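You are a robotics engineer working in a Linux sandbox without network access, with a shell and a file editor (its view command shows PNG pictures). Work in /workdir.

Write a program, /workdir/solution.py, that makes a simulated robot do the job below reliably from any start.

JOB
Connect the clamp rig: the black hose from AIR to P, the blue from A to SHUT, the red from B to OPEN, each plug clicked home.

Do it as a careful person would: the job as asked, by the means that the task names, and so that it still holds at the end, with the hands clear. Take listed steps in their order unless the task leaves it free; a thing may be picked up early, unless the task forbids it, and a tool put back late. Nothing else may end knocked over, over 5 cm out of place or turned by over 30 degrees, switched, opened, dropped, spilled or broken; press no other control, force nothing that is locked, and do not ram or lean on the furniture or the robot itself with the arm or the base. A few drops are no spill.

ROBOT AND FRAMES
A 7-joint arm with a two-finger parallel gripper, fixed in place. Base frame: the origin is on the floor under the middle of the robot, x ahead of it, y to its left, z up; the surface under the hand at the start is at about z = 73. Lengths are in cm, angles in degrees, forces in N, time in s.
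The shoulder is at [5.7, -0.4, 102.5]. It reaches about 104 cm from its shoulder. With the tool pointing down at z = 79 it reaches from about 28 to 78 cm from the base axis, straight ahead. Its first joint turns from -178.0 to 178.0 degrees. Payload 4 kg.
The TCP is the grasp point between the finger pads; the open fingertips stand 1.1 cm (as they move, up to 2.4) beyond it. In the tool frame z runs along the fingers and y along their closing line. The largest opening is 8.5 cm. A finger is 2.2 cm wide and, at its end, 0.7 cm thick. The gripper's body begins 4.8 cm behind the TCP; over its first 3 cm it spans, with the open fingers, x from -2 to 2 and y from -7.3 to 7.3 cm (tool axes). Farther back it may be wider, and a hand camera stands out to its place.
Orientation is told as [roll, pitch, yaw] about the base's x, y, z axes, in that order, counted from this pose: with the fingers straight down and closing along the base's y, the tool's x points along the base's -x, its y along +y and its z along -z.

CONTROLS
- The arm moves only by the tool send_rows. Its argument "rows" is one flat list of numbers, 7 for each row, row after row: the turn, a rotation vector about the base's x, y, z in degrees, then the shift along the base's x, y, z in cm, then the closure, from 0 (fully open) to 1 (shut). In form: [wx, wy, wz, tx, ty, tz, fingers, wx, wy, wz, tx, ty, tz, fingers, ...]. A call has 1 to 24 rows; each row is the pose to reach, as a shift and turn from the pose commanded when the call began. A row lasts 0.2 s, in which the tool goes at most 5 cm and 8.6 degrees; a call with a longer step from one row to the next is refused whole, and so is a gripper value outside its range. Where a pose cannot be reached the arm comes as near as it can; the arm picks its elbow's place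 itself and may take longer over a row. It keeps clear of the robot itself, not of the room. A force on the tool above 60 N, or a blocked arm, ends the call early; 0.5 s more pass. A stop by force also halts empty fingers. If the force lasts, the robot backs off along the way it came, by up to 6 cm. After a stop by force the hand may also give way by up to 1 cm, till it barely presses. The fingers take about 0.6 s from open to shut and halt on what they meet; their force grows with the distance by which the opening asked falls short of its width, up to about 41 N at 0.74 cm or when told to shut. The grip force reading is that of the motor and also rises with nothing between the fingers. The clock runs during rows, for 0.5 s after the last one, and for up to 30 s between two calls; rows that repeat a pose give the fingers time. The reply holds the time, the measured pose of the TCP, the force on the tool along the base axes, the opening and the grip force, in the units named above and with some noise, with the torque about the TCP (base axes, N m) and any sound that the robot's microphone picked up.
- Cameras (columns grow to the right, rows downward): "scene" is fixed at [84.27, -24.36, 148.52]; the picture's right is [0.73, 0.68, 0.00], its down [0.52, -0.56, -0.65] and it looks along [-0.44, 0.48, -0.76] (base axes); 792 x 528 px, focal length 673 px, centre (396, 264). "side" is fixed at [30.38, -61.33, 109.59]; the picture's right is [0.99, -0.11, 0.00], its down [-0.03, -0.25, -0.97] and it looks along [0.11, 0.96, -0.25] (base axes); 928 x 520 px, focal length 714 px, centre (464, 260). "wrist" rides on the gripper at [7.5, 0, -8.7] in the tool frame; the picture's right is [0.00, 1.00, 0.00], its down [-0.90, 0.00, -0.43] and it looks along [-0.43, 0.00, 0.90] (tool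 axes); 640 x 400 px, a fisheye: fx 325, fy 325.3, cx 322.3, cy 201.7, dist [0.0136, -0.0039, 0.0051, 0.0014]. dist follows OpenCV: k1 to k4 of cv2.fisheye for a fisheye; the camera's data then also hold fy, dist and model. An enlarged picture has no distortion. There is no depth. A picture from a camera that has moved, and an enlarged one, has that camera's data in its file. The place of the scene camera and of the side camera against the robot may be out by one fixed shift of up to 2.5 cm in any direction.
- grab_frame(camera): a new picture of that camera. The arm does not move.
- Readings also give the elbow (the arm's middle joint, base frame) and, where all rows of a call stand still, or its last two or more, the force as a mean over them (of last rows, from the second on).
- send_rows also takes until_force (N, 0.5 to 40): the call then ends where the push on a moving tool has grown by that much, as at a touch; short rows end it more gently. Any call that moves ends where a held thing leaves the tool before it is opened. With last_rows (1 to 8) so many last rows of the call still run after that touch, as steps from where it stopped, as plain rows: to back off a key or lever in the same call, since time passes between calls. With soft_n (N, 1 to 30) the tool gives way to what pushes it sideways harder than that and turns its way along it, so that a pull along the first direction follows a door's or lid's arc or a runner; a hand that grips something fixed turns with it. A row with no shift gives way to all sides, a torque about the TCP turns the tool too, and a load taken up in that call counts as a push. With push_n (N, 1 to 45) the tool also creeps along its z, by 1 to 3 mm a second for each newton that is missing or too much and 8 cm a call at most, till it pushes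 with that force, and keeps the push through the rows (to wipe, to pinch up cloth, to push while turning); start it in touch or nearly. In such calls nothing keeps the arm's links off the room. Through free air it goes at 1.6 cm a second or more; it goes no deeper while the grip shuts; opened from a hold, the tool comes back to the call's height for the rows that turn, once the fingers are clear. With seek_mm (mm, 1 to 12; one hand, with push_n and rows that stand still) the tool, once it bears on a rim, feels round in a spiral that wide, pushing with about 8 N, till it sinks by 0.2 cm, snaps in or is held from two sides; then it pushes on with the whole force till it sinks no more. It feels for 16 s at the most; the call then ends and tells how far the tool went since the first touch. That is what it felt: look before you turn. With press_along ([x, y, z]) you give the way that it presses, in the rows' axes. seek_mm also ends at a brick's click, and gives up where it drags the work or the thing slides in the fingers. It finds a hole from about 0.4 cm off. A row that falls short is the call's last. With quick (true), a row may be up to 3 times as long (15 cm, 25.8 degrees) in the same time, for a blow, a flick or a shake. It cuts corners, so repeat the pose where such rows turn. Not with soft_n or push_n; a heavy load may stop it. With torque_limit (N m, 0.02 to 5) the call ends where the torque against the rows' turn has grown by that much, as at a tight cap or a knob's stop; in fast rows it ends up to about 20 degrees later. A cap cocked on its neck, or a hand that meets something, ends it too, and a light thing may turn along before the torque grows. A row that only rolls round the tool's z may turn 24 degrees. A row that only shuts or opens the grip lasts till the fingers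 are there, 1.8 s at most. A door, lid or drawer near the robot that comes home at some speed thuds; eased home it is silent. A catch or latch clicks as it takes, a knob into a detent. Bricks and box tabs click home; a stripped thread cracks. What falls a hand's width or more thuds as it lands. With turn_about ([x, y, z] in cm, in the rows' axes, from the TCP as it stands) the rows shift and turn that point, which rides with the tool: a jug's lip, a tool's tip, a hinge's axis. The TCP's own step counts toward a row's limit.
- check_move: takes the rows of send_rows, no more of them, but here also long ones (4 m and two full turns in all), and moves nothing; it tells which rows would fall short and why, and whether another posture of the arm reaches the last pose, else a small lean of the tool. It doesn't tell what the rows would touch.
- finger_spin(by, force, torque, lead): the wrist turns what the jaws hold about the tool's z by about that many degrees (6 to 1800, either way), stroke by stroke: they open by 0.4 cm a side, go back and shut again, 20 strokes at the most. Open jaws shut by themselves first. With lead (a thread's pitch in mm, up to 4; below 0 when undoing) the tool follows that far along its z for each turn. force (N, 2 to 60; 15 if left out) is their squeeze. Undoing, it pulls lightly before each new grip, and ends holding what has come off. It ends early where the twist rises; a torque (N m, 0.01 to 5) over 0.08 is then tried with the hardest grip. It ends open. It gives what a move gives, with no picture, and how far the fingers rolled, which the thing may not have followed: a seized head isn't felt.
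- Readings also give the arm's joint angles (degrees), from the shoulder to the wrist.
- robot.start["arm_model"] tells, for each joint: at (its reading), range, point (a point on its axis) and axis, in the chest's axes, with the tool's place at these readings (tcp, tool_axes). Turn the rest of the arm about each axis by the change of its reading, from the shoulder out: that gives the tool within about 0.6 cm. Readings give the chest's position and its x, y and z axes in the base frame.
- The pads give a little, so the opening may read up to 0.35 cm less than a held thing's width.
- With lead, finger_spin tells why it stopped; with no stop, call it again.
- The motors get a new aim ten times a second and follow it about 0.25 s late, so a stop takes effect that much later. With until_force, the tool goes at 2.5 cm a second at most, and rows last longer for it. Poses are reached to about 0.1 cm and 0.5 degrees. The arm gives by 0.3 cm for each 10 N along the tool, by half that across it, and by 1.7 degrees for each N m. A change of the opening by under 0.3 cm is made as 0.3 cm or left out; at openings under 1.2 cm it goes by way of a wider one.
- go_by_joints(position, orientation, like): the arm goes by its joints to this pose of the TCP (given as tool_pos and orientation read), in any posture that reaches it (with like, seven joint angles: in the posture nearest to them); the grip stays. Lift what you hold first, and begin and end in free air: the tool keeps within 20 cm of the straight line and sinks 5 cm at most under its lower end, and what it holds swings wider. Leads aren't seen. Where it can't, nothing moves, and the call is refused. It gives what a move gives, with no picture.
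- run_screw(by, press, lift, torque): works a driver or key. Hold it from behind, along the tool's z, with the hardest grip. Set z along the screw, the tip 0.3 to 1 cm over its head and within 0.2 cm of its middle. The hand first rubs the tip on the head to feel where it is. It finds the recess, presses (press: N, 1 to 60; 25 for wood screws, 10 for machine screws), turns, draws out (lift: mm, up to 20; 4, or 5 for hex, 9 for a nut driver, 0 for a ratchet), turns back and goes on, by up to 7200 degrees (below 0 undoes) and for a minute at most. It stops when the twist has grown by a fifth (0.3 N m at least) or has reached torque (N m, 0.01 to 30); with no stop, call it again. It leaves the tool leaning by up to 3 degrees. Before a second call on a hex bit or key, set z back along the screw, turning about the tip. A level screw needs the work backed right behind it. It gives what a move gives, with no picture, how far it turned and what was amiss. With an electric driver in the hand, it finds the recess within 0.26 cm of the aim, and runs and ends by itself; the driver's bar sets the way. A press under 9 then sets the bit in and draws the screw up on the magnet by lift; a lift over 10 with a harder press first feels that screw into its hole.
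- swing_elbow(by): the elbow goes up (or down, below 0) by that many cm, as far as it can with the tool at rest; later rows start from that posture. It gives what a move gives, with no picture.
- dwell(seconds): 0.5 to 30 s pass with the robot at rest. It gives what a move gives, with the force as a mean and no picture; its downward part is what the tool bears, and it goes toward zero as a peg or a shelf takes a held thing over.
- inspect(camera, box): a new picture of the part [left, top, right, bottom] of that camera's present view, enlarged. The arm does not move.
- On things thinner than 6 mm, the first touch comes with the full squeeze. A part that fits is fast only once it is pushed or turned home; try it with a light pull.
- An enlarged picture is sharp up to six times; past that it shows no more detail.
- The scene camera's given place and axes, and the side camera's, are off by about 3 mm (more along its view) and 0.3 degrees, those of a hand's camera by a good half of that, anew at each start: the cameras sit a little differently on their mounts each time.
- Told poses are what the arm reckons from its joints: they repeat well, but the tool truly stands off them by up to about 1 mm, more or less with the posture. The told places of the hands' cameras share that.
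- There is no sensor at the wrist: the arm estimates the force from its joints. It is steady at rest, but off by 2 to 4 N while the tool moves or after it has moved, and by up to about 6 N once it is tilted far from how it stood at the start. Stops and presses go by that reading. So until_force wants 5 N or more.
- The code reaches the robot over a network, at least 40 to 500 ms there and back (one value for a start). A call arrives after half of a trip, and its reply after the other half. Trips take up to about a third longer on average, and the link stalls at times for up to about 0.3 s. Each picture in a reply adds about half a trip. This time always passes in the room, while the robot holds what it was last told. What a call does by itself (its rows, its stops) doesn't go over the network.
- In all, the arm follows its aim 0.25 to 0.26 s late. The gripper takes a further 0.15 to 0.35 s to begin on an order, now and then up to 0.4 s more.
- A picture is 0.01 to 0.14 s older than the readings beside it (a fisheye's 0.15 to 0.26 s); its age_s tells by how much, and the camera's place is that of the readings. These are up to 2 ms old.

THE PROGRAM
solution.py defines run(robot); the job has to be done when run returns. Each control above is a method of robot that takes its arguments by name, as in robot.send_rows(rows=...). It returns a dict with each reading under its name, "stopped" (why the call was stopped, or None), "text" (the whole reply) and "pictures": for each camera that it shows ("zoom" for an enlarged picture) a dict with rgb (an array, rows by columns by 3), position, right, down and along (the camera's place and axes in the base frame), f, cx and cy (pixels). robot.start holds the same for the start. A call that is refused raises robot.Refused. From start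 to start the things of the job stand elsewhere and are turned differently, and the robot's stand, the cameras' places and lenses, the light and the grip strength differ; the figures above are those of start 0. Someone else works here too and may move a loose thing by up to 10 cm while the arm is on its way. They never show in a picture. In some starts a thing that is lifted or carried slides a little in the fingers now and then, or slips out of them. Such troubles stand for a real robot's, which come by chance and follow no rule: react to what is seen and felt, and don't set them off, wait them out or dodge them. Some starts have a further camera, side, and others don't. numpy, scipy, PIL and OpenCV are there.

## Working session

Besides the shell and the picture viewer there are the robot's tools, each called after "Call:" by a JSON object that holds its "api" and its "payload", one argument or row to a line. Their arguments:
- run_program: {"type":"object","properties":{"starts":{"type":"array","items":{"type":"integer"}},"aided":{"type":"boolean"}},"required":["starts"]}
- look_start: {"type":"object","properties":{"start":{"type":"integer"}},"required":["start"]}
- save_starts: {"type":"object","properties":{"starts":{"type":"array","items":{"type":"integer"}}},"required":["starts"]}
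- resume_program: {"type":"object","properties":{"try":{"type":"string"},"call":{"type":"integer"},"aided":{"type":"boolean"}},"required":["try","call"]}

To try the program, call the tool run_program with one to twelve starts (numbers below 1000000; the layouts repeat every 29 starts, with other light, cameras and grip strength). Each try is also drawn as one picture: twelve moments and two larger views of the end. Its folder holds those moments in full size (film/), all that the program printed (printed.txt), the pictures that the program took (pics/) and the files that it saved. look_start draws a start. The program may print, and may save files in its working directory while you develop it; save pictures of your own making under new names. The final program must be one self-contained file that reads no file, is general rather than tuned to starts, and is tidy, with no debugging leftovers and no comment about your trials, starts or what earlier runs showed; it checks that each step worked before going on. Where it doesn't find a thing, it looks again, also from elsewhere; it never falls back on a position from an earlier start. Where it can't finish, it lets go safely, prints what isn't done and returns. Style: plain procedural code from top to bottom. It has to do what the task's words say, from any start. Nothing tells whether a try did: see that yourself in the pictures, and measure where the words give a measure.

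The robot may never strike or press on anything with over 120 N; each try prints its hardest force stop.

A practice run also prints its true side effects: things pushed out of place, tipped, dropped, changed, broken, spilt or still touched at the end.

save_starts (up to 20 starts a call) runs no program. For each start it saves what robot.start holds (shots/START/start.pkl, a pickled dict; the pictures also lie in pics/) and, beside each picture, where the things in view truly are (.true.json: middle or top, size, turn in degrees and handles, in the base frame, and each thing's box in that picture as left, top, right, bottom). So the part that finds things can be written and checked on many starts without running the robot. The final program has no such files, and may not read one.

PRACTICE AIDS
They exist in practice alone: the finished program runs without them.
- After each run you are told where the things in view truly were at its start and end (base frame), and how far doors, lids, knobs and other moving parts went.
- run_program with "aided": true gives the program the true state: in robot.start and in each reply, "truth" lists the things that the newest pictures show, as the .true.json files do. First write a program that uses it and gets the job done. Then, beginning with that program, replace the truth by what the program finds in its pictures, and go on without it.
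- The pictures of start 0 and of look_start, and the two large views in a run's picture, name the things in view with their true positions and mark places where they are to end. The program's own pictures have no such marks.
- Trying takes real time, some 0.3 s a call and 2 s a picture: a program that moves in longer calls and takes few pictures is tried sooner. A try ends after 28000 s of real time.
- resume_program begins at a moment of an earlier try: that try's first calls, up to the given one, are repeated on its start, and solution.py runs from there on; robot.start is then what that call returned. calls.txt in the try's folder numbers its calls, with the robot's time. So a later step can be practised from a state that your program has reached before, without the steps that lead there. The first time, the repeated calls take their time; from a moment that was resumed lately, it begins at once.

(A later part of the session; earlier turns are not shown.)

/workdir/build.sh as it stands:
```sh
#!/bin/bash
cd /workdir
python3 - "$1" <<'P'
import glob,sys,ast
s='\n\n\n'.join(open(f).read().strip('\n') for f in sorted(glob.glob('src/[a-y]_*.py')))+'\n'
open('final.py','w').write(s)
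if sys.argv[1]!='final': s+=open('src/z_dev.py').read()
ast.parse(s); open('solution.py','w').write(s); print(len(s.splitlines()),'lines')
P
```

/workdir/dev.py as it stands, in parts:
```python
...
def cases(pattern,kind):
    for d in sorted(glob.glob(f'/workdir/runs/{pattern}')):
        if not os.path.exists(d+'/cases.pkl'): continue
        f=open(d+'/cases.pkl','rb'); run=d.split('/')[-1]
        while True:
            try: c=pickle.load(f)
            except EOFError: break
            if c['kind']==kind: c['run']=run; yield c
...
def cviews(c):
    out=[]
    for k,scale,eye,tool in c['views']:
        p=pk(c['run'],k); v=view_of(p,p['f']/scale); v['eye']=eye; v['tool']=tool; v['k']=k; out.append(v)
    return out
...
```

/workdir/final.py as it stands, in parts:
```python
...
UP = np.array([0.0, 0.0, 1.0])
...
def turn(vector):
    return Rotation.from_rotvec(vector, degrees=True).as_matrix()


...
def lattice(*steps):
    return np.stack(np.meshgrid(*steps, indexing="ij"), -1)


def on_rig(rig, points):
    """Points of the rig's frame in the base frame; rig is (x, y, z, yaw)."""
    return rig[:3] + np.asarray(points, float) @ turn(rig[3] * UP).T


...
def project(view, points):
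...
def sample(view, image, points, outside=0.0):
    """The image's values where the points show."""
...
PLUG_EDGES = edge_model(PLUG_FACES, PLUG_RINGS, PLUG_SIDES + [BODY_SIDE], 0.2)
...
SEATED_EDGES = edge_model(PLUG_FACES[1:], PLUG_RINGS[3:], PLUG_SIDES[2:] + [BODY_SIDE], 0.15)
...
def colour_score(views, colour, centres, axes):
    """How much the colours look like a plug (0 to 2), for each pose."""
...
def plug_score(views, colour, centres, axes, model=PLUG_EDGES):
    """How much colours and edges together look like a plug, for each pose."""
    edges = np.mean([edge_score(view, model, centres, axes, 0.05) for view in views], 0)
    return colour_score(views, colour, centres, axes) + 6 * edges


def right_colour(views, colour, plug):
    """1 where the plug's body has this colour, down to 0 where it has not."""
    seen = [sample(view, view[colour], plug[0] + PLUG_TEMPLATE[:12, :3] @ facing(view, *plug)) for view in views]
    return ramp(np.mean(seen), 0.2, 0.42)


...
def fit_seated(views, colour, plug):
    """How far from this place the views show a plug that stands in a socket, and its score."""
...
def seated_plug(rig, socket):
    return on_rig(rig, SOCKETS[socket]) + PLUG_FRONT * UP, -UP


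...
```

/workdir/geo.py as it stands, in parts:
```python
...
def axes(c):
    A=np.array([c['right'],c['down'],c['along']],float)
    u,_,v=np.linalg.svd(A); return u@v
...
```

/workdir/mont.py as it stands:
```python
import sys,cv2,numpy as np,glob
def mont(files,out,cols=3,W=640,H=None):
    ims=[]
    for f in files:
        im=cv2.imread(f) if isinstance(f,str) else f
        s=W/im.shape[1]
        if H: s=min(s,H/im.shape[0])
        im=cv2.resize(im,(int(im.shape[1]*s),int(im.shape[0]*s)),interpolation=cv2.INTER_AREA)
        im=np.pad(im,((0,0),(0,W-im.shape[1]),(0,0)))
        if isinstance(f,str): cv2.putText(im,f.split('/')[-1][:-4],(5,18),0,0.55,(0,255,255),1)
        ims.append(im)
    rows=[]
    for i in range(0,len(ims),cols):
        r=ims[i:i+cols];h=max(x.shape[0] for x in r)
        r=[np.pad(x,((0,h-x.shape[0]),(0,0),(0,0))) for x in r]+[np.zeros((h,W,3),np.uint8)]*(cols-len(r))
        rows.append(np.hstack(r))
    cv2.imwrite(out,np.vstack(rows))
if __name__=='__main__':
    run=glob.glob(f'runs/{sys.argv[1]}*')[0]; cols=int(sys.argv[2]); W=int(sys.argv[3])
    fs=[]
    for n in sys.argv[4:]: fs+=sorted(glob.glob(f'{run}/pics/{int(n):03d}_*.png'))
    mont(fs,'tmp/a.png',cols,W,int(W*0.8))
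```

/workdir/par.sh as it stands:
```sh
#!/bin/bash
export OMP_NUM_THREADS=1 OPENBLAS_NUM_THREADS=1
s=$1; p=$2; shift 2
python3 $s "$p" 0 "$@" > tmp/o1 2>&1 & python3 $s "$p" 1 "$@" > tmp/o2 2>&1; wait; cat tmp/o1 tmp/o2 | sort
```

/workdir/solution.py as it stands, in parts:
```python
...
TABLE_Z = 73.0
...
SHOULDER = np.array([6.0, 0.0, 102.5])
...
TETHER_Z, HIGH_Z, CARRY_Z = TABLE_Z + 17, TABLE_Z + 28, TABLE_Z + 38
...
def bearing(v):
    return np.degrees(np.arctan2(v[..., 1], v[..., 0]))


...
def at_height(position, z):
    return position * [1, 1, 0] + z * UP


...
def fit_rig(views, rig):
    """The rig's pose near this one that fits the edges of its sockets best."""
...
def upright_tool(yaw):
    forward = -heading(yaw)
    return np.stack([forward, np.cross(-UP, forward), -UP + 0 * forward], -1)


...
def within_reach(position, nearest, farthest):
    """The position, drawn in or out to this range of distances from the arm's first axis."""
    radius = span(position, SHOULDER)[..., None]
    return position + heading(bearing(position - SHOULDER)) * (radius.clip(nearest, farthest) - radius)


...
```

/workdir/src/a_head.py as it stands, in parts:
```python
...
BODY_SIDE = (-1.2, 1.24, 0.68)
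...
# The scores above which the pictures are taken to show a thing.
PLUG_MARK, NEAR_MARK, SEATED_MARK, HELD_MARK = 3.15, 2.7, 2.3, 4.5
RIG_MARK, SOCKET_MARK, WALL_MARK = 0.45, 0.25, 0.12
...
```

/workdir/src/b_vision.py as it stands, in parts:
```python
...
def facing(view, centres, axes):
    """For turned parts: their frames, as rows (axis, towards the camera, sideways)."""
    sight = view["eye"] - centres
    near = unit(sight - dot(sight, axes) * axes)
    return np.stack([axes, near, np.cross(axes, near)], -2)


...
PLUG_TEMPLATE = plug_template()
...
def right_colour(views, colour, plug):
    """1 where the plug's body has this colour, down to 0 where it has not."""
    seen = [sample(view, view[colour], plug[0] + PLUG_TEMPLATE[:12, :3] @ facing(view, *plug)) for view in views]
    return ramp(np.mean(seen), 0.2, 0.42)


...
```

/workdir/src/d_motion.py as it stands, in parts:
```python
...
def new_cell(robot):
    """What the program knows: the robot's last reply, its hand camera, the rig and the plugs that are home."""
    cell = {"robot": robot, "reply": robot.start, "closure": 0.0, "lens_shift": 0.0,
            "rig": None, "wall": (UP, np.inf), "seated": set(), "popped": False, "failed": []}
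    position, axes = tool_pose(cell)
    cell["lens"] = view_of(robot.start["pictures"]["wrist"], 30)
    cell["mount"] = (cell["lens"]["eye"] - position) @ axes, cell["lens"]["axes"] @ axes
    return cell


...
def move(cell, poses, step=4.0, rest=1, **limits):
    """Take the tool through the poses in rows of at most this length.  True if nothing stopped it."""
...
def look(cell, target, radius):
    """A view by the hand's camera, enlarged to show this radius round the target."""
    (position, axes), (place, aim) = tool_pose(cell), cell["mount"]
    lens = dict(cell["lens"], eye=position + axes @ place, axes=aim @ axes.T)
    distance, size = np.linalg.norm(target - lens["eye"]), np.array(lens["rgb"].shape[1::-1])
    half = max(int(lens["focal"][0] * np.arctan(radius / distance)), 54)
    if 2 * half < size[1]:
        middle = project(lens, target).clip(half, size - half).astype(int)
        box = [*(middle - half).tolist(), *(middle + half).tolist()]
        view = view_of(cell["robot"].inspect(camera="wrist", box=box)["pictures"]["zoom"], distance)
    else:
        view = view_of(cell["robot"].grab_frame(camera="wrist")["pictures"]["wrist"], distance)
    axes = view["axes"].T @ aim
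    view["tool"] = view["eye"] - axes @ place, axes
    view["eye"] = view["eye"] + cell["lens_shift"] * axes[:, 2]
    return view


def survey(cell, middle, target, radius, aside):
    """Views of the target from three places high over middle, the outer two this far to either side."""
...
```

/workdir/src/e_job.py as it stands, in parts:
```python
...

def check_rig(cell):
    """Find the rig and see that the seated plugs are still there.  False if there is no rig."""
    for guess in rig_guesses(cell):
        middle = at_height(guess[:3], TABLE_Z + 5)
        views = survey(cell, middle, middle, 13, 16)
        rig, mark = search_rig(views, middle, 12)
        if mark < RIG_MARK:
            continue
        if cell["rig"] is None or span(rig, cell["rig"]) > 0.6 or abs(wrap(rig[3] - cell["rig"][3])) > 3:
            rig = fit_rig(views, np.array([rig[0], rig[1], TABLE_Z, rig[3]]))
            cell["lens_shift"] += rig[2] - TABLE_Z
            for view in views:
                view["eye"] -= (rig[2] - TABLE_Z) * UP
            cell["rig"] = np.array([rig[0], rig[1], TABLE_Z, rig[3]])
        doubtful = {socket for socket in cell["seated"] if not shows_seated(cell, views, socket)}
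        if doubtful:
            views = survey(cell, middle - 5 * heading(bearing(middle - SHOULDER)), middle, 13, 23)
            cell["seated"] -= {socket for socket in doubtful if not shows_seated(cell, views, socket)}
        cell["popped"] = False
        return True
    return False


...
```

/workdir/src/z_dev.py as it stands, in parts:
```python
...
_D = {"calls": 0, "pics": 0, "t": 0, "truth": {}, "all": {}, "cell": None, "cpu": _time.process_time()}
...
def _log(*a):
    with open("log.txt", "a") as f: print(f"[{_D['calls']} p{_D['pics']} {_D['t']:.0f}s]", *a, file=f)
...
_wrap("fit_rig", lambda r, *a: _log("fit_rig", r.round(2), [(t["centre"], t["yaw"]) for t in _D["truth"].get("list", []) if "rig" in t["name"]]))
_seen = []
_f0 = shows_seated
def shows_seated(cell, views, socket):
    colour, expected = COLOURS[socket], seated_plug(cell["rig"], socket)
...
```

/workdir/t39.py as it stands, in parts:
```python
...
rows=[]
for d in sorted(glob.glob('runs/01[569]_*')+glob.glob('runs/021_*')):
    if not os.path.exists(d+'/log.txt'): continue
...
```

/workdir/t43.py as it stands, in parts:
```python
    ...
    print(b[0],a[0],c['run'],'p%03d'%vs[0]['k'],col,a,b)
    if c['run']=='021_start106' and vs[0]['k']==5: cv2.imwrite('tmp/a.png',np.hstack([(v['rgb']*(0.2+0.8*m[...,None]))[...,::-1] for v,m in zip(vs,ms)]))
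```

```bash
cd /workdir; cat > t46.py <<'E'
from dev import *
ims={}
for d in sorted(glob.glob('runs/01[569]_*')+glob.glob('runs/02[145]_*')):
    run=d.split('/')[-1]; lay=int(run.split('start')[1])%29
    if lay in ims: continue
    c=next(cases(run,'seated'),None)
    if c is None: continue
    vs=cviews(c); g=lattice(np.arange(-14,14,0.1),-np.arange(-10,10,0.1),[1.0])[:,:,0].transpose(1,0,2)
    im=sample(vs[1],vs[1]['rgb'],on_rig(c['rig'],g)).astype(np.uint8)[...,::-1].copy(); cv2.putText(im,str(lay),(2,16),0,0.6,(0,255,255),2); ims[lay]=im
L=[ims[k] for k in sorted(ims)]; print(sorted(ims))
while len(L)%6: L.append(L[0]*0)
cv2.imwrite('tmp/a.png',np.vstack([np.hstack(L[i:i+6]) for i in range(0,len(L),6)]))
E
python3 t46.py
```

```text
[0, 1, 2, 3, 4, 5, 6, 7, 8, 9, 10, 11, 12, 13, 14, 15, 16, 17, 18, 19, 20, 21, 22, 23, 24, 25, 26, 27, 28]
```

View /workdir/tmp/a.png

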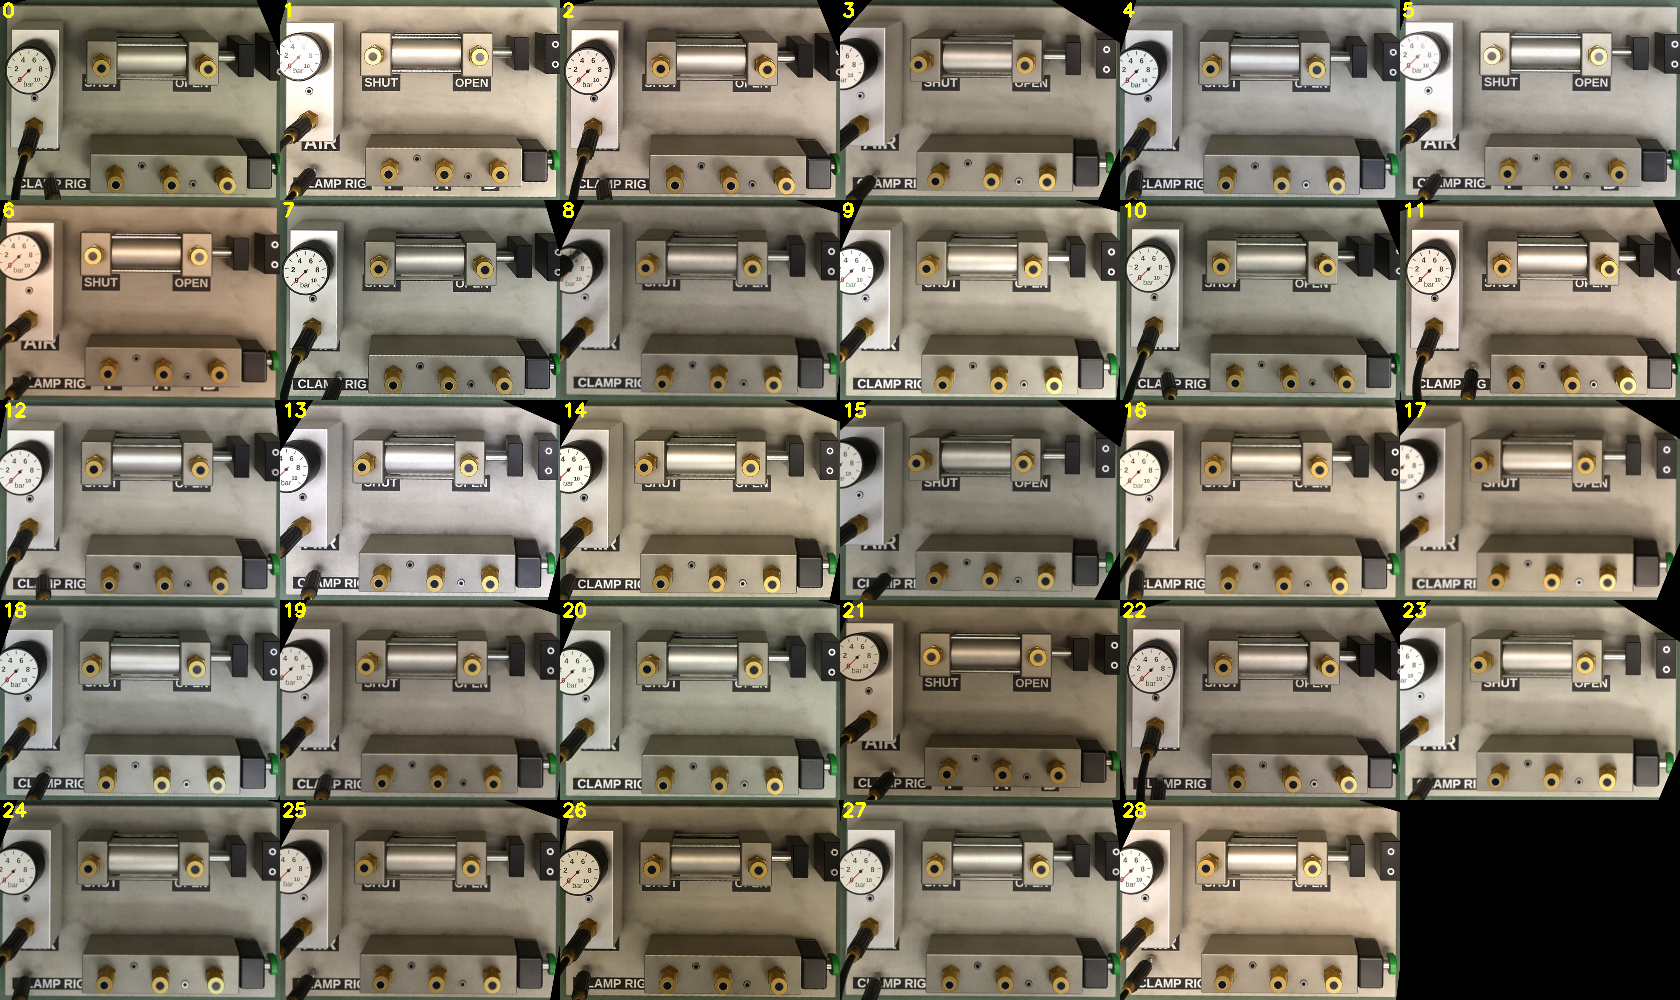

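```bash
cd /workdir; cat > t47.py <<'E'
from dev import *
ims={}
for d in sorted(glob.glob('runs/01[569]_*')+glob.glob('runs/02[145]_*')):
    run=d.split('/')[-1]; lay=int(run.split('start')[1])%29
    if lay in ims: continue
    cs=[c for c in cases(run,'wide')][:1]+[c for c in cases(run,'seated')][:1]+[c for c in cases(run,'find')][:2]
    if not cs: continue
    vs=[v for c in cs for v in cviews(c)]; rig=cs[0]['rig']
    loc=lambda v:((v['eye']-rig[:3])@turn(rig[3]*UP))
    def good(v):
        q=project(v,on_rig(rig,[(-5,-8.5,1),(9,-8.5,1)])); h,w=v['rgb'].shape[:2]
        return (q>0).all() and (q[:,0]<w).all() and (q[:,1]<h).all()
    v=min([v for v in vs if good(v)],key=lambda v:loc(v)[1])
    g=lattice(np.arange(-6,10,0.06),-np.arange(2,10,0.06),[1.0])[:,:,0].transpose(1,0,2)
    im=sample(v,v['rgb'],on_rig(rig,g)).astype(np.uint8)[...,::-1].copy(); cv2.putText(im,str(lay),(2,16),0,0.6,(0,255,255),2); ims[lay]=im
L=[ims[k] for k in sorted(ims)]
while len(L)%6: L.append(L[0]*0)
cv2.imwrite('tmp/a.png',np.vstack([np.hstack(L[i:i+6]) for i in range(0,len(L),6)]))
E
python3 t47.py; grep -H "take " runs/02[01345]_*/log.txt | python3 -c "
import sys,re
r=[]
for l in sys.stdin:
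    m=re.search(r'near \[\((\S+), (\S+)\)\]',l)
    if m: r.append((float(m[1]),m[2],l.split('/')[1],l.split(':')[1][:40]))
r.sort(); print(len(r)); [print(x) for x in r[:16]]"; grep -H "^\[.*find " runs/02[01345]_*/log.txt | python3 -c "
import sys,re
r=[]
for l in sys.stdin:
    m=re.search(r'find (\w+) \[([^,\]]+)',l)
    if m: r.append((float(m[2]),m[1],l.split('/')[1],l.split(':')[1][:20]))
r.sort(); print(len(r)); [print(x) for x in r if 1.9<x[0]<3.6]"
```

```text
193
(2.56, '0.01', '025_start211', '[30 p11 52s] take False cost 6.1 [-0.64 ')
(2.66, '0.03', '025_start206', '[107 p32 188s] take False cost 3.1 [-0.4')
(2.82, '0.04', '021_start107', '[33 p11 78s] take True cost 4.1 [-0.78  ')
(3.57, '0.11', '025_start205', '[66 p21 124s] take True cost 5.4 [-0.78 ')
(3.6, '0.14', '021_start102', '[103 p31 176s] take True cost 2.5 [-0.75')
(3.66, '0.03', '021_start102', '[68 p21 114s] take False cost 1.3 [-0.78')
(3.67, '0.06', '025_start205', '[31 p11 61s] take False cost 5.3 [-0.7  ')
(3.72, '0.13', '021_start100', '[34 p11 58s] take True cost 4.1 [-0.78  ')
(3.74, '0.06', '025_start210', '[33 p11 64s] take True cost 3.6 [-0.7   ')
(3.75, '0.15', '024_start100', '[34 p11 58s] take True cost 4.1 [-0.78  ')
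(3.82, '0.02', '021_start102', '[30 p11 47s] take True cost 3.3 [-0.52 -')
(3.84, '0.14', '025_start207', '[33 p11 56s] take True cost 2.7 [-0.78  ')
(3.92, '0.07', '021_start19', '[40 p14 72s] take True cost 5.9 [-0.53  ')
(3.92, '0.1', '025_start211', '[65 p21 118s] take True cost 7.9 [-0.53 ')
(3.95, '0.2', '024_start17', '[33 p11 69s] take True cost 3.2 [-0.78  ')
(3.96, '0.33', '025_start204', '[33 p11 66s] take True cost 2.0 [-0.45  ')
219
(1.92, 'black', '021_start106', '[64 p28 88s] find bl')
(2.04, 'black', '021_start106', '[113 p49 157s] find ')
(2.05, 'black', '021_start106', '[57 p25 77s] find bl')
(2.12, 'black', '021_start106', '[183 p79 249s] find ')
(3.23, 'black', '024_start104', '[66 p21 117s] find b')
(3.29, 'black', '021_start104', '[66 p21 113s] find b')
(3.33, 'blue', '025_start200', '[157 p46 298s] find ')
(3.35, 'blue', '025_start207', '[158 p46 274s] find ')
(3.39, 'red', '021_start19', '[363 p104 672s] find')
(3.49, 'blue', '021_start102', '[227 p66 390s] find ')
(3.58, 'blue', '021_start101', '[157 p46 273s] find ')
(3.58, 'blue', '025_start205', '[191 p56 365s] find ')
```

View /workdir/tmp/a.png

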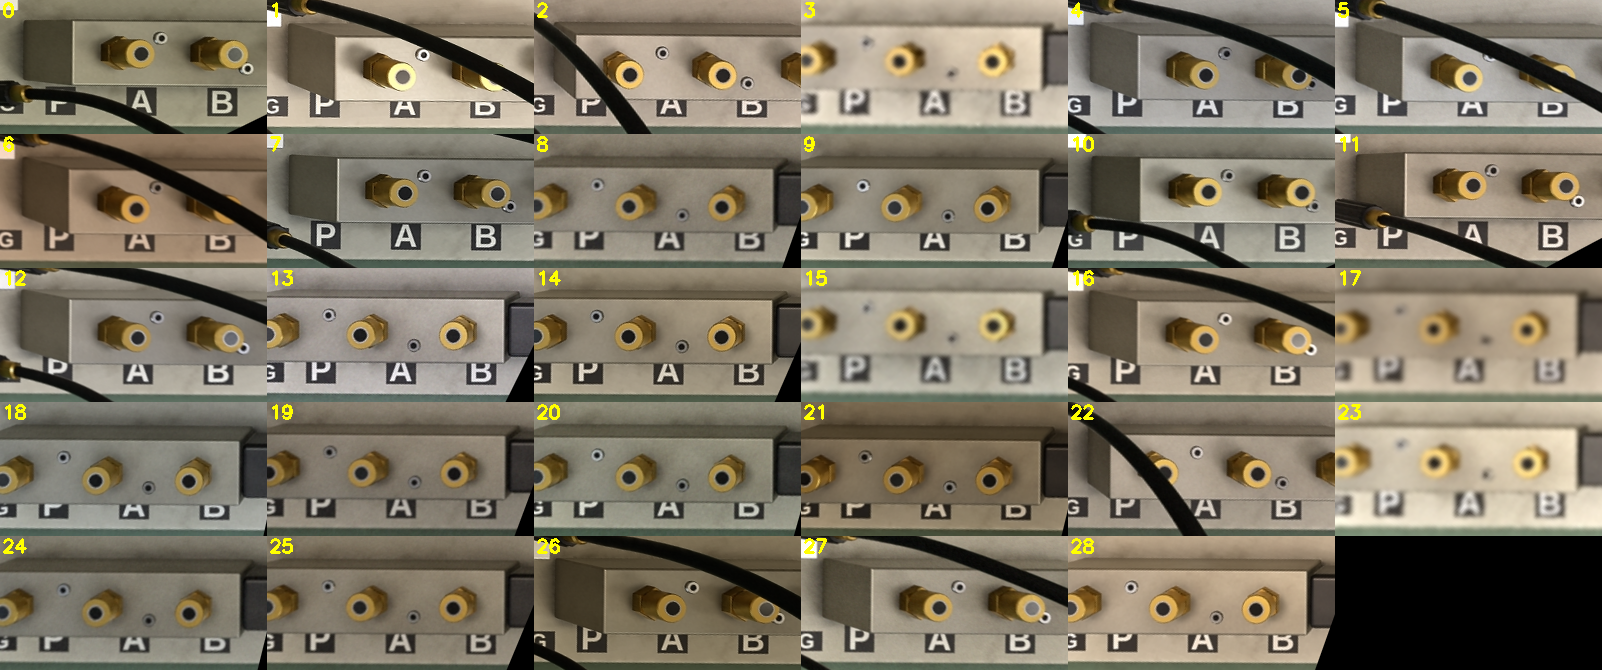

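```bash
cd /workdir; cat > t48.py <<'E'
from dev import *
ims=[]
def both(v,model,pl):
    q=project(v,pl[0]); s=v['scale']*7
    o=[]
    for im in (v['rgb'][...,::-1],np.dstack([v['black']]*3)*255):
        o.append(cv2.resize(cv2.getRectSubPix(np.ascontiguousarray(im.astype(np.uint8)),(int(s),int(s)),(float(q[0]),float(q[1]))),(260,260)))
    return np.vstack(o)
for run,k in (('025_start211',11),('025_start206',32),('021_start107',11)):
    for c in cases(run,'near'):
        if c['views'][0][0]==k:
            v=cviews(c)[0]; pl=c['found'][0]; print(run,c['found'][1],right_colour([v],'black',pl),colour_score([v],'black',*pl),plug_score([v],'black',*pl)); ims.append(both(v,PLUG_EDGES,pl))
for c in cases('025_start203','seated'):
    if c['views'][0][0]==79 and c['socket']=='P':
        vs=cviews(c); pl=seated_plug(c['rig'],'P'); off,m=fit_seated(vs,'black',pl); pl=(pl[0]+off,pl[1]); print(m,right_colour(vs,'black',pl))
        ims+=[both(v,SEATED_EDGES,pl) for v in vs]
cv2.imwrite('tmp/a.png',np.hstack(ims))
E
python3 t48.py
```

```text
025_start211 2.5559815780932302 0.61549604 1.3471206128846196 4.1527181566010505
025_start206 2.661243429447329 0.7279456 1.340930869412571 3.655827214551121
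021_start107 2.8161320055815224 0.66079044 1.362732879410391 4.261762611160879
2.0156993429979257 0.6441713
```

View /workdir/tmp/a.png

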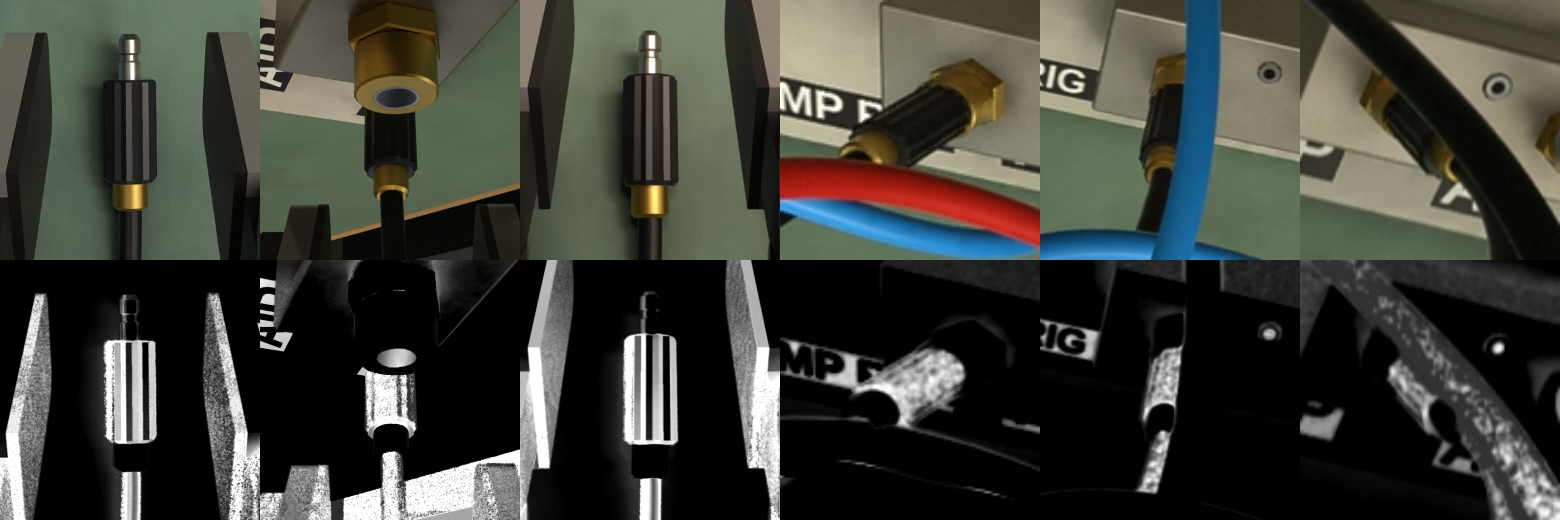

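```bash
cd /workdir; python3 - <<'E'
def sub(p,a,b):
    s=open(p).read(); assert s.count(a)==1,(p,a,s.count(a)); open(p,'w').write(s.replace(a,b))
B='src/b_vision.py'; A='src/a_head.py'
sub(B,'''    seen = [sample(view, view[colour], plug[0] + PLUG_TEMPLATE[:12, :3] @ facing(view, *plug)) for view in views]
''','''    spots = np.array([(place, np.sqrt(BODY_SIDE[2] ** 2 - side ** 2), side)
                      for place in np.linspace(-1.1, 1.1, 5) for side in np.linspace(-0.5, 0.5, 11)])
    seen = [sample(view, view[colour], plug[0] + spots @ facing(view, *plug)) for view in views]
''')
sub(A,'3.15, 2.7, 2.3, 4.5','3.15, 2.6, 1.5, 4.5')
E
python3 t48.py; cat t21.py; cat t38.py
```

```text
025_start211 2.5559815780932302 1.0 1.3471206128846196 4.1527181566010505
025_start206 2.661243429447329 1.0 1.340930869412571 3.655827214551121
021_start107 2.8161320055815224 1.0 1.362732879410391 4.261762611160879
3.125082534284756 0.99870473
from dev import *
import dev
pat=sys.argv[1]; part=int(sys.argv[2]); tot=[0,0,0]
for n,c in enumerate(cases(pat,'find')):
    if n%2!=part: continue
    vs=cviews(c); col=c['colour']; middle,reach,known=c['args'][:3]
    ts=[t for t in ctruth(c,col) if span(np.array(t['centre']),middle)<reach+1 and all(np.linalg.norm(np.array(t['centre'])-k[0])>1 for k in known)]
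    ms=[]; f0=dev.fit_plug
    def fp(*a):
        r=f0(*a); ms.append(r); return r
    dev.fit_plug=fp; t0=time.time()
    found=dev.find_plugs(vs,col,middle,reach,known,*([c['rig']] if len(sys.argv)>3 else [])); dev.fit_plug=f0
    err=lambda p,t:np.linalg.norm(p[0]+0.25*p[1]-t['centre']-np.array([.1,.15,0]))+abs(angle_between(p[1],-UP)-t.get('tilt',0))/25
    miss=[t for t in ts if not any(err(p,t)<0.8 for p in found)]; false=[p for p in found if not any(err(p,t)<0.8 for t in ts)]
    tot[0]+=len(ts); tot[1]+=len(miss); tot[2]+=len(false)
    if miss or false: print(c['run'],'p',vs[0]['k'],col,'known',len(known),'MISS',[(t['centre'],t.get('tilt')) for t in miss],'FALSE',[(desc(p),round(float([m for q,m in ms if q is p][0]),1)) for p in false],f'{time.time()-t0:.1f}s')
print(tot)
from dev import *
import re
pat=sys.argv[1]; part=int(sys.argv[2])
for n,d in enumerate(sorted(glob.glob('runs/'+pat))):
    if n%2!=part: continue
    run=d.split('/')[-1]; finds={c['views'][-1][0]:c for c in cases(run,'find')}
    for l in open(d+'/log.txt'):
        m=re.match(r'\[\d+ p(\d+) .*take (\w+) .*near \[(.*?)\] width',l)
        if not m or int(m[1])-1 not in finds: continue
        k=int(m[1]); c=finds[k-1]; p=pk(run,k)
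        v=tview(p,20); plug=min(c['found'],key=lambda q:np.linalg.norm(project(v,q[0])-v['centre']))
        v=tview(p,np.linalg.norm(p['position']-plug[0])); e0=c['views'][-1][2]-pk(run,k-1)['position']; v['eye']=v['eye']+(e0@c['views'][-1][3][1][:,2])*v['tool'][1][:,2]
        t0=time.time(); (ce,ax),mk=refit_plug(v,c['colour'],plug); t0=time.time()-t0
        s=unit(np.cross(UP,plug[0]-v['eye']))
        fake=[refit_plug(v,c['colour'],(plug[0]+dd,plug[1]))[1] for dd in (2.2*unit(np.cross(plug[1],plug[0]-v['eye'])),-2.5*plug[1])]
        print(f"{mk:.2f} old {m[3]} shift {np.linalg.norm(ce-plug[0]):.2f} ang {angle_between(ax,plug[1]):.0f} fake {np.round(fake,1)} {t0:.1f}s",c['colour'],run,k,m[2])
```

```bash
cd /workdir; time ./par.sh t21.py "02[14]_*" | cut -c1-260; ./par.sh t38.py "025_*" > tmp/t38.txt; head -5 tmp/t38.txt; python3 - <<'E'
import re
r=[]
for l in open('/workdir/tmp/t38.txt'):
    m=re.search(r'fake \[(.*?)\]',l)
    if m: r.append((max(map(float,m[1].split())),l.strip()))
r.sort(reverse=True); [print(x[1]) for x in r[:10]]
E
```

```text
021_start102 p 28 black known 0 MISS [([53.8, 11.8, 73.7], 90)] FALSE [] 1.5s
[79, 0, 0]
[94, 1, 0]
3.57 old (3.57, 0.11) shift 0.11 ang 0 fake [1.1 1. ] 0.1s black 025_start205 21 True
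3.66 old (2.66, 0.03) shift 0.03 ang 1 fake [0.3 2.2] 0.2s black 025_start206 32 False
3.67 old (3.67, 0.06) shift 0.06 ang 1 fake [0.7 0.4] 0.1s black 025_start205 11 False
3.84 old (3.84, 0.14) shift 0.14 ang 2 fake [1.2 1.2] 0.1s black 025_start207 11 True
3.92 old (3.92, 0.1) shift 0.10 ang 0 fake [0.4 1.1] 0.1s black 025_start211 21 True
5.28 old (5.28, 0.73) shift 0.73 ang 0 fake [4.8 1.9] 0.1s blue 025_start208 38 True
5.07 old (5.07, 0.73) shift 0.73 ang 0 fake [4.7 3.4] 0.1s blue 025_start208 51 False
5.04 old (5.04, 0.74) shift 0.74 ang 1 fake [4.4 2.4] 0.1s red 025_start208 83 True
4.93 old (4.93, 0.28) shift 0.28 ang 1 fake [0. 4.] 0.1s blue 025_start203 47 True
4.88 old (4.88, 0.71) shift 0.71 ang 1 fake [3.8 1.8] 0.2s red 025_start208 72 True
5.05 old (5.05, 0.26) shift 0.26 ang 0 fake [3.7 0.7] 0.1s black 025_start201 22 True
5.17 old (5.18, 0.64) shift 0.64 ang 0 fake [3.1 0. ] 0.1s blue 025_start208 58 True
4.41 old (4.4, 0.21) shift 0.21 ang 1 fake [2.9 0.9] 0.1s black 025_start205 32 True
5.10 old (5.09, 0.44) shift 0.44 ang 1 fake [0.  2.6] 0.1s blue 025_start204 47 True
3.96 old (3.96, 0.33) shift 0.32 ang 1 fake [2.4 1. ] 0.1s black 025_start204 11 True
real	2m2.866s
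user	3m58.305s
sys	0m2.356s
```

```bash
cd /workdir; cp -r src src_025; python3 - <<'E'
def sub(p,a,b):
    s=open(p).read(); assert s.count(a)==1,(p,a,s.count(a)); open(p,'w').write(s.replace(a,b))
D='src/d_motion.py'; J='src/e_job.py'
sub(D,'"lens_shift": 0.0,','"lens_shift": np.zeros(3),')
sub(D,'view["eye"] + cell["lens_shift"] * axes[:, 2]','view["eye"] + axes @ cell["lens_shift"]')
sub(J,'''            rig = fit_rig(views, np.array([rig[0], rig[1], TABLE_Z, rig[3]]))
            cell["lens_shift"] += rig[2] - TABLE_Z
            for view in views:
                view["eye"] -= (rig[2] - TABLE_Z) * UP
            cell["rig"] = np.array([rig[0], rig[1], TABLE_Z, rig[3]])
''','''            measure_rig(cell, fit_rig(views, np.array([rig[0], rig[1], TABLE_Z, rig[3]])))
''')
sub(J,'''def check_rig(cell):''','''def measure_rig(cell, rig):
    """Fix the rig's pose, and how far the hand's camera is off its told place, by views with the hand turned."""
    place, terms, seen = within_reach(at_height(rig[:3], HIGH_Z), 30, 62), [], []
    for spin in (-110, 0, 110):
        move(cell, [(place, upright_tool(bearing(place - SHOULDER) - 180 + spin))], rest=2)
        view = look(cell, rig[:3] + 5 * UP, 13)
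        terms.append(np.hstack([np.eye(3, 2), -view["tool"][1]]))
        seen.append(fit_rig([view], rig)[:3] - TABLE_Z * UP)
    x, y, *offset = np.linalg.lstsq(np.vstack(terms), np.hstack(seen), rcond=0.1)[0]
    cell["rig"] = np.array([x, y, TABLE_Z, rig[3]])
    cell["lens_shift"] += offset


def check_rig(cell):''')
sub('src/z_dev.py','_seen = []\n','_seen = []\n_wrap("measure_rig", lambda r, c, *a: _log("measure", c["rig"].round(2), c["lens_shift"].round(2)))\n')
E
./build.sh; cat >> solution.py <<'E'

def connect(cell, socket): raise SystemExit
_run2 = run
def run(robot):
    try: _run2(robot)
    except SystemExit:
        cell = _D["cell"]
        for k in range(2):
            g = cell["rig"].copy(); cell["rig"] = None
            views = survey(cell, at_height(g[:3], 78), at_height(g[:3], 78), 13, 16); measure_rig(cell, fit_rig(views, g))
        print(open("log.txt").read())
E
grep -h "held" runs/025_start208/log.txt | head -4;  grep -h "held" runs/024_start104/log.txt | head -3
```

```text
1386 lines
[39 p12 83s]   held [-0.59 -0.2   2.15] a61.0 s-0.7 m7.8 [58.43 27.41 86.9 ] y-30 t2 
[44 p15 88s]   held [-0.62 -0.2   2.18] a60.9 s-0.6 m7.8 [58.14 27.17 84.67] y26 t0 
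[47 p17 90s]   held [-0.6  -0.2   2.16] a60.7 s-0.6 m7.7 [58.74 26.96 84.99] y-41 t0 
[83 p25 157s]   held [-0.28 -0.21  1.9 ] a39.6 s-0.7 m8.0 [57.57 18.7  86.79] y-70 t1 
[38 p12 73s]   held [-0.95 -0.34  2.04] a39.8 s-1.8 m8.9 [39.39  6.37 86.77] y-125 t2 | true [39.1, 6.3, 86.7] y94.0 t2
[43 p15 78s]   held [-0.96 -0.34  2.07] a40.2 s-0.1 m8.4 [39.01  6.3  82.27] y99 t2 | true [38.7, 6.3, 82.3] y97.0 t2
[48 p15 88s] STOP stopped in row 2: it sank and bears again, or is held from two sides; the commanded pose i [39.0, 3.82, 81.28] [-3.6, 0.5, 1.8] [-36.9, 41.5, -13.6, 121.9, -41.9, 44.6, -27.5]
```

Call:
{"api": "run_program", "payload": {
  "starts": [208,104,202,201],
  "aided": true
}}

```text
start 208: the program ran to its end; ended at 78 s after 41 calls; force stops 0; side effects: none; picture: runs/026_start208/film.png
truly, at the start (base frame, cm): black hose middle [36.6, 26.4, 73.5]; black plug middle [41.9, 35.7, 73.9], turned -28.0 degrees; black plug middle [45.1, 32.8, 73.7], turned -41.0 degrees; blue hose middle [40.8, 45.1, 73.5]; blue plug middle [35.2, 36.0, 73.9], turned 149.0 degrees; blue plug middle [32.1, 38.9, 73.7], turned 137.0 degrees; red hose middle [32.7, 50.1, 73.5]; red plug middle [28.5, 40.2, 73.9], turned 158.0 degrees; red plug middle [25.0, 42.7, 73.7], turned 146.0 degrees; clamp rig middle [63.2, 17.9, 76.6], turned -65.0 degrees
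truly, at the end (base frame, cm): black hose middle [36.6, 26.4, 73.5]; black plug middle [41.9, 35.7, 73.9], turned -28.0 degrees; black plug middle [45.1, 32.8, 73.7], turned -41.0 degrees; blue hose middle [40.8, 45.1, 73.5]; blue plug middle [35.2, 36.0, 73.9], turned 149.0 degrees; blue plug middle [32.1, 38.9, 73.7], turned 137.0 degrees; red hose middle [32.7, 50.1, 73.5]; red plug middle [28.5, 40.2, 73.9], turned 158.0 degrees; red plug middle [25.0, 42.7, 73.7], turned 146.0 degrees; clamp rig middle [63.2, 17.9, 76.6], turned -65.0 degrees
[9 p4 15s] fit_rig [ 62.99  18.41  72.81 294.87] [([63.2, 17.9, 76.6], -65.0)]
[11 p5 20s] fit_rig [ 63.59  18.3   72.81 294.83] [([63.2, 17.9, 76.6], -65.0)]
[13 p6 24s] fit_rig [ 62.92  18.38  72.72 294.71] [([63.2, 17.9, 76.6], -65.0)]
[15 p7 28s] fit_rig [ 63.12  17.82  72.76 294.75] [([63.2, 17.9, 76.6], -65.0)]
[15 p7 28s] measure [ 63.24  18.14  73.   294.87] [ 0.19  0.32 -0.24]
[15 p7 28s] check_rig (array([ 62.99,  18.41,  72.75, 294.6 ]), 0.69)
[22 p10 40s] fit_rig [ 63.26  18.17  73.07 294.81] [([63.2, 17.9, 76.6], -65.0)]
[24 p11 45s] fit_rig [ 63.23  18.13  73.11 294.88] [([63.2, 17.9, 76.6], -65.0)]
[26 p12 49s] fit_rig [ 63.23  18.15  72.97 294.71] [([63.2, 17.9, 76.6], -65.0)]
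[28 p13 53s] fit_rig [ 63.27  18.16  73.01 294.8 ] [([63.2, 17.9, 76.6], -65.0)]
[28 p13 53s] measure [ 63.24  18.15  73.   294.81] [ 0.19  0.31 -0.21]
[35 p16 66s] fit_rig [ 63.26  18.16  73.04 294.82] [([63.2, 17.9, 76.6], -65.0)]
[37 p17 70s] fit_rig [ 63.25  18.12  73.06 294.89] [([63.2, 17.9, 76.6], -65.0)]
[39 p18 74s] fit_rig [ 63.22  18.2   72.94 294.77] [([63.2, 17.9, 76.6], -65.0)]
[41 p19 78s] fit_rig [ 63.24  18.15  72.96 294.81] [([63.2, 17.9, 76.6], -65.0)]
[41 p19 78s] measure [ 63.24  18.16  73.   294.82] [ 0.18  0.33 -0.22]

start 104: the program ran to its end; ended at 80 s after 40 calls; force stops 0; side effects: none; picture: runs/026_start104/film.png
truly, at the start (base frame, cm): black hose middle [36.8, 23.5, 73.5]; black plug middle [47.1, 20.4, 73.7], turned -73.0 degrees; black plug middle [45.2, 17.0, 73.7], turned -119.0 degrees; blue hose middle [45.9, 28.7, 74.6]; blue plug middle [36.4, 22.8, 73.7], turned 98.0 degrees; blue plug middle [35.2, 30.3, 73.7], turned 95.0 degrees; red hose middle [47.0, 32.4, 73.9]; red plug middle [36.5, 34.3, 73.8], turned 77.0 degrees; red plug middle [38.0, 38.2, 73.7], turned 69.0 degrees; clamp rig middle [44.3, -2.6, 76.6], turned -63.0 degrees
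truly, at the end (base frame, cm): black hose middle [36.8, 23.5, 73.5]; black plug middle [47.1, 20.4, 73.7], turned -73.0 degrees; black plug middle [45.2, 17.0, 73.7], turned -119.0 degrees; blue hose middle [45.9, 28.7, 74.6]; blue plug middle [36.4, 22.8, 73.7], turned 98.0 degrees; blue plug middle [35.2, 30.3, 73.7], turned 95.0 degrees; red hose middle [47.0, 32.4, 73.9]; red plug middle [36.5, 34.3, 73.8], turned 77.0 degrees; red plug middle [38.0, 38.2, 73.7], turned 69.0 degrees; clamp rig middle [44.3, -2.6, 76.6], turned -63.0 degrees
[8 p4 15s] fit_rig [ 44.41  -2.24  73.15 297.54] [([44.3, -2.6, 76.6], -63.0)]
[10 p5 20s] fit_rig [ 44.72  -2.63  73.05 297.62] [([44.3, -2.6, 76.6], -63.0)]
[12 p6 24s] fit_rig [ 44.38  -2.24  73.06 297.54] [([44.3, -2.6, 76.6], -63.0)]
[14 p7 29s] fit_rig [ 44.11  -2.68  73.08 297.54] [([44.3, -2.6, 76.6], -63.0)]
[14 p7 29s] measure [ 44.4   -2.55  73.   297.54] [0.04 0.32 0.06]
[14 p7 29s] check_rig (array([ 44.45,  -2.21,  73.17, 297.68]), 0.71)
[21 p10 42s] fit_rig [ 44.43  -2.56  73.08 297.59] [([44.3, -2.6, 76.6], -63.0)]
[23 p11 47s] fit_rig [ 44.41  -2.57  73.01 297.57] [([44.3, -2.6, 76.6], -63.0)]
[25 p12 51s] fit_rig [ 44.4   -2.55  73.02 297.59] [([44.3, -2.6, 76.6], -63.0)]
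[27 p13 55s] fit_rig [ 44.42  -2.55  73.04 297.54] [([44.3, -2.6, 76.6], -63.0)]
[27 p13 55s] measure [ 44.41  -2.56  73.   297.59] [0.04 0.31 0.08]
[34 p16 67s] fit_rig [ 44.44  -2.57  73.08 297.59] [([44.3, -2.6, 76.6], -63.0)]
[36 p17 71s] fit_rig [ 44.43  -2.55  73.   297.56] [([44.3, -2.6, 76.6], -63.0)]
[38 p18 76s] fit_rig [ 44.4   -2.55  73.01 297.6 ] [([44.3, -2.6, 76.6], -63.0)]
[40 p19 80s] fit_rig [ 44.41  -2.55  73.03 297.52] [([44.3, -2.6, 76.6], -63.0)]
[40 p19 80s] measure [ 44.42  -2.55  73.   297.59] [0.05 0.32 0.1 ]

start 202: the program ran to its end; ended at 75 s after 40 calls; force stops 0; side effects: none; picture: runs/026_start202/film.png
truly, at the start (base frame, cm): black hose middle [19.3, -24.8, 73.5]; black plug middle [23.7, -34.5, 73.9], turned -154.0 degrees; black plug middle [19.4, -35.4, 73.7], turned -167.0 degrees; blue hose middle [33.0, -40.8, 73.5]; blue plug middle [30.6, -30.3, 73.9], turned 14.0 degrees; blue plug middle [34.8, -30.3, 73.7], turned 2.0 degrees; red hose middle [42.9, -40.7, 73.5]; red plug middle [38.6, -30.9, 73.9], turned 25.0 degrees; red plug middle [42.9, -30.0, 73.7], turned 12.0 degrees
truly, at the end (base frame, cm): black hose middle [19.3, -24.8, 73.5]; black plug middle [23.7, -34.5, 73.9], turned -154.0 degrees; black plug middle [19.4, -35.4, 73.7], turned -167.0 degrees; blue hose middle [33.0, -40.8, 73.5]; blue plug middle [30.6, -30.3, 73.9], turned 14.0 degrees; blue plug middle [34.8, -30.3, 73.7], turned 2.0 degrees; red hose middle [42.9, -40.7, 73.5]; red plug middle [38.6, -30.9, 73.9], turned 25.0 degrees; red plug middle [42.9, -30.0, 73.7], turned 12.0 degrees; clamp rig middle [0.5, -44.0, 76.6], turned -171.0 degrees
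[8 p4 12s] fit_rig [  0.65 -44.02  73.1  189.93] [([0.5, -44.0, 76.6], -171.0)]
[10 p5 17s] fit_rig [  0.57 -44.1   72.98 190.06] [([0.5, -44.0, 76.6], -171.0)]
[12 p6 21s] fit_rig [  0.67 -43.92  72.91 189.81] [([0.5, -44.0, 76.6], -171.0)]
[14 p7 25s] fit_rig [  0.54 -43.9   73.03 189.76] [([0.5, -44.0, 76.6], -171.0)]
[14 p7 25s] measure [  0.58 -43.98  73.   189.93] [ 0.04  0.09 -0.03]
[14 p7 25s] check_rig (array([  0.64, -44.  ,  73.13, 189.86]), 0.71)
[21 p10 38s] fit_rig [  0.55 -44.04  73.09 189.92] [([0.5, -44.0, 76.6], -171.0)]
[23 p11 42s] fit_rig [  0.55 -44.03  73.   190.08] [([0.5, -44.0, 76.6], -171.0)]
[25 p12 46s] fit_rig [  0.56 -43.97  72.98 189.8 ] [([0.5, -44.0, 76.6], -171.0)]
[27 p13 50s] fit_rig [  0.57 -43.99  73.05 189.78] [([0.5, -44.0, 76.6], -171.0)]
[27 p13 50s] measure [  0.56 -44.    73.   189.92] [ 0.05  0.1  -0.02]
[34 p16 63s] fit_rig [  0.54 -44.05  73.08 189.92] [([0.5, -44.0, 76.6], -171.0)]
[36 p17 67s] fit_rig [  0.53 -43.97  73.03 189.9 ] [([0.5, -44.0, 76.6], -171.0)]
[38 p18 71s] fit_rig [  0.58 -43.99  72.99 189.8 ] [([0.5, -44.0, 76.6], -171.0)]
[40 p19 75s] fit_rig [  0.58 -44.    73.04 189.79] [([0.5, -44.0, 76.6], -171.0)]
[40 p19 75s] measure [  0.56 -43.99  73.   189.92] [0.04 0.1  0.  ]

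start 201: the program ran to its end; ended at 83 s after 40 calls; force stops 0; side effects: none; picture: runs/026_start201/film.png
truly, at the start (base frame, cm): black hose middle [46.6, 16.5, 73.6]; black plug middle [57.2, 18.5, 73.9], turned -79.0 degrees; black plug middle [56.8, 14.1, 73.7], turned -91.0 degrees; blue hose middle [55.7, 23.6, 73.6]; blue plug middle [45.3, 20.8, 73.9], turned 104.0 degrees; blue plug middle [45.2, 25.0, 73.7], turned 94.0 degrees; red hose middle [56.6, 30.7, 73.6]; red plug middle [46.1, 28.0, 73.9], turned 105.0 degrees; red plug middle [46.1, 32.3, 73.8], turned 93.0 degrees; clamp rig middle [57.4, -6.8, 76.6], turned -97.0 degrees
truly, at the end (base frame, cm): black hose middle [46.6, 16.5, 73.6]; black plug middle [57.2, 18.5, 73.9], turned -79.0 degrees; black plug middle [56.8, 14.1, 73.7], turned -91.0 degrees; blue hose middle [55.7, 23.6, 73.6]; blue plug middle [45.3, 20.8, 73.9], turned 104.0 degrees; blue plug middle [45.2, 25.0, 73.7], turned 94.0 degrees; red hose middle [56.6, 30.7, 73.6]; red plug middle [46.1, 28.0, 73.9], turned 105.0 degrees; red plug middle [46.1, 32.3, 73.8], turned 93.0 degrees; clamp rig middle [57.4, -6.8, 76.6], turned -97.0 degrees
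[8 p4 16s] fit_rig [ 57.41  -6.81  73.13 263.07] [([57.4, -6.8, 76.6], -97.0)]
[10 p5 21s] fit_rig [ 57.6   -6.54  72.98 263.18] [([57.4, -6.8, 76.6], -97.0)]
[12 p6 25s] fit_rig [ 57.38  -6.76  73.01 262.95] [([57.4, -6.8, 76.6], -97.0)]
[14 p7 30s] fit_rig [ 57.64  -6.9   73.09 263.04] [([57.4, -6.8, 76.6], -97.0)]
[14 p7 30s] measure [ 57.56  -6.73  73.   263.07] [ 0.18 -0.05  0.03]
[14 p7 30s] check_rig (array([ 57.4 ,  -6.8 ,  73.12, 262.97]), 0.71)
[21 p10 42s] fit_rig [ 57.57  -6.76  73.07 263.02] [([57.4, -6.8, 76.6], -97.0)]
[23 p11 47s] fit_rig [ 57.6   -6.74  72.95 263.2 ] [([57.4, -6.8, 76.6], -97.0)]
[25 p12 52s] fit_rig [ 57.55  -6.74  73.02 262.97] [([57.4, -6.8, 76.6], -97.0)]
[27 p13 56s] fit_rig [ 57.53  -6.7   73.06 263.06] [([57.4, -6.8, 76.6], -97.0)]
[27 p13 56s] measure [ 57.56  -6.73  73.   263.02] [ 0.18 -0.03  0.03]
[34 p16 68s] fit_rig [ 57.59  -6.77  73.08 263.09] [([57.4, -6.8, 76.6], -97.0)]
[36 p17 73s] fit_rig [ 57.53  -6.72  72.92 263.16] [([57.4, -6.8, 76.6], -97.0)]
[38 p18 78s] fit_rig [ 57.54  -6.74  72.99 263.  ] [([57.4, -6.8, 76.6], -97.0)]
[40 p19 82s] fit_rig [ 57.56  -6.73  73.05 263.03] [([57.4, -6.8, 76.6], -97.0)]
[40 p19 82s] measure [ 57.54  -6.73  73.   263.09] [ 0.18 -0.04  0.02]
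```

```bash
cd /workdir; ./build.sh
```

```text
1386 lines
```

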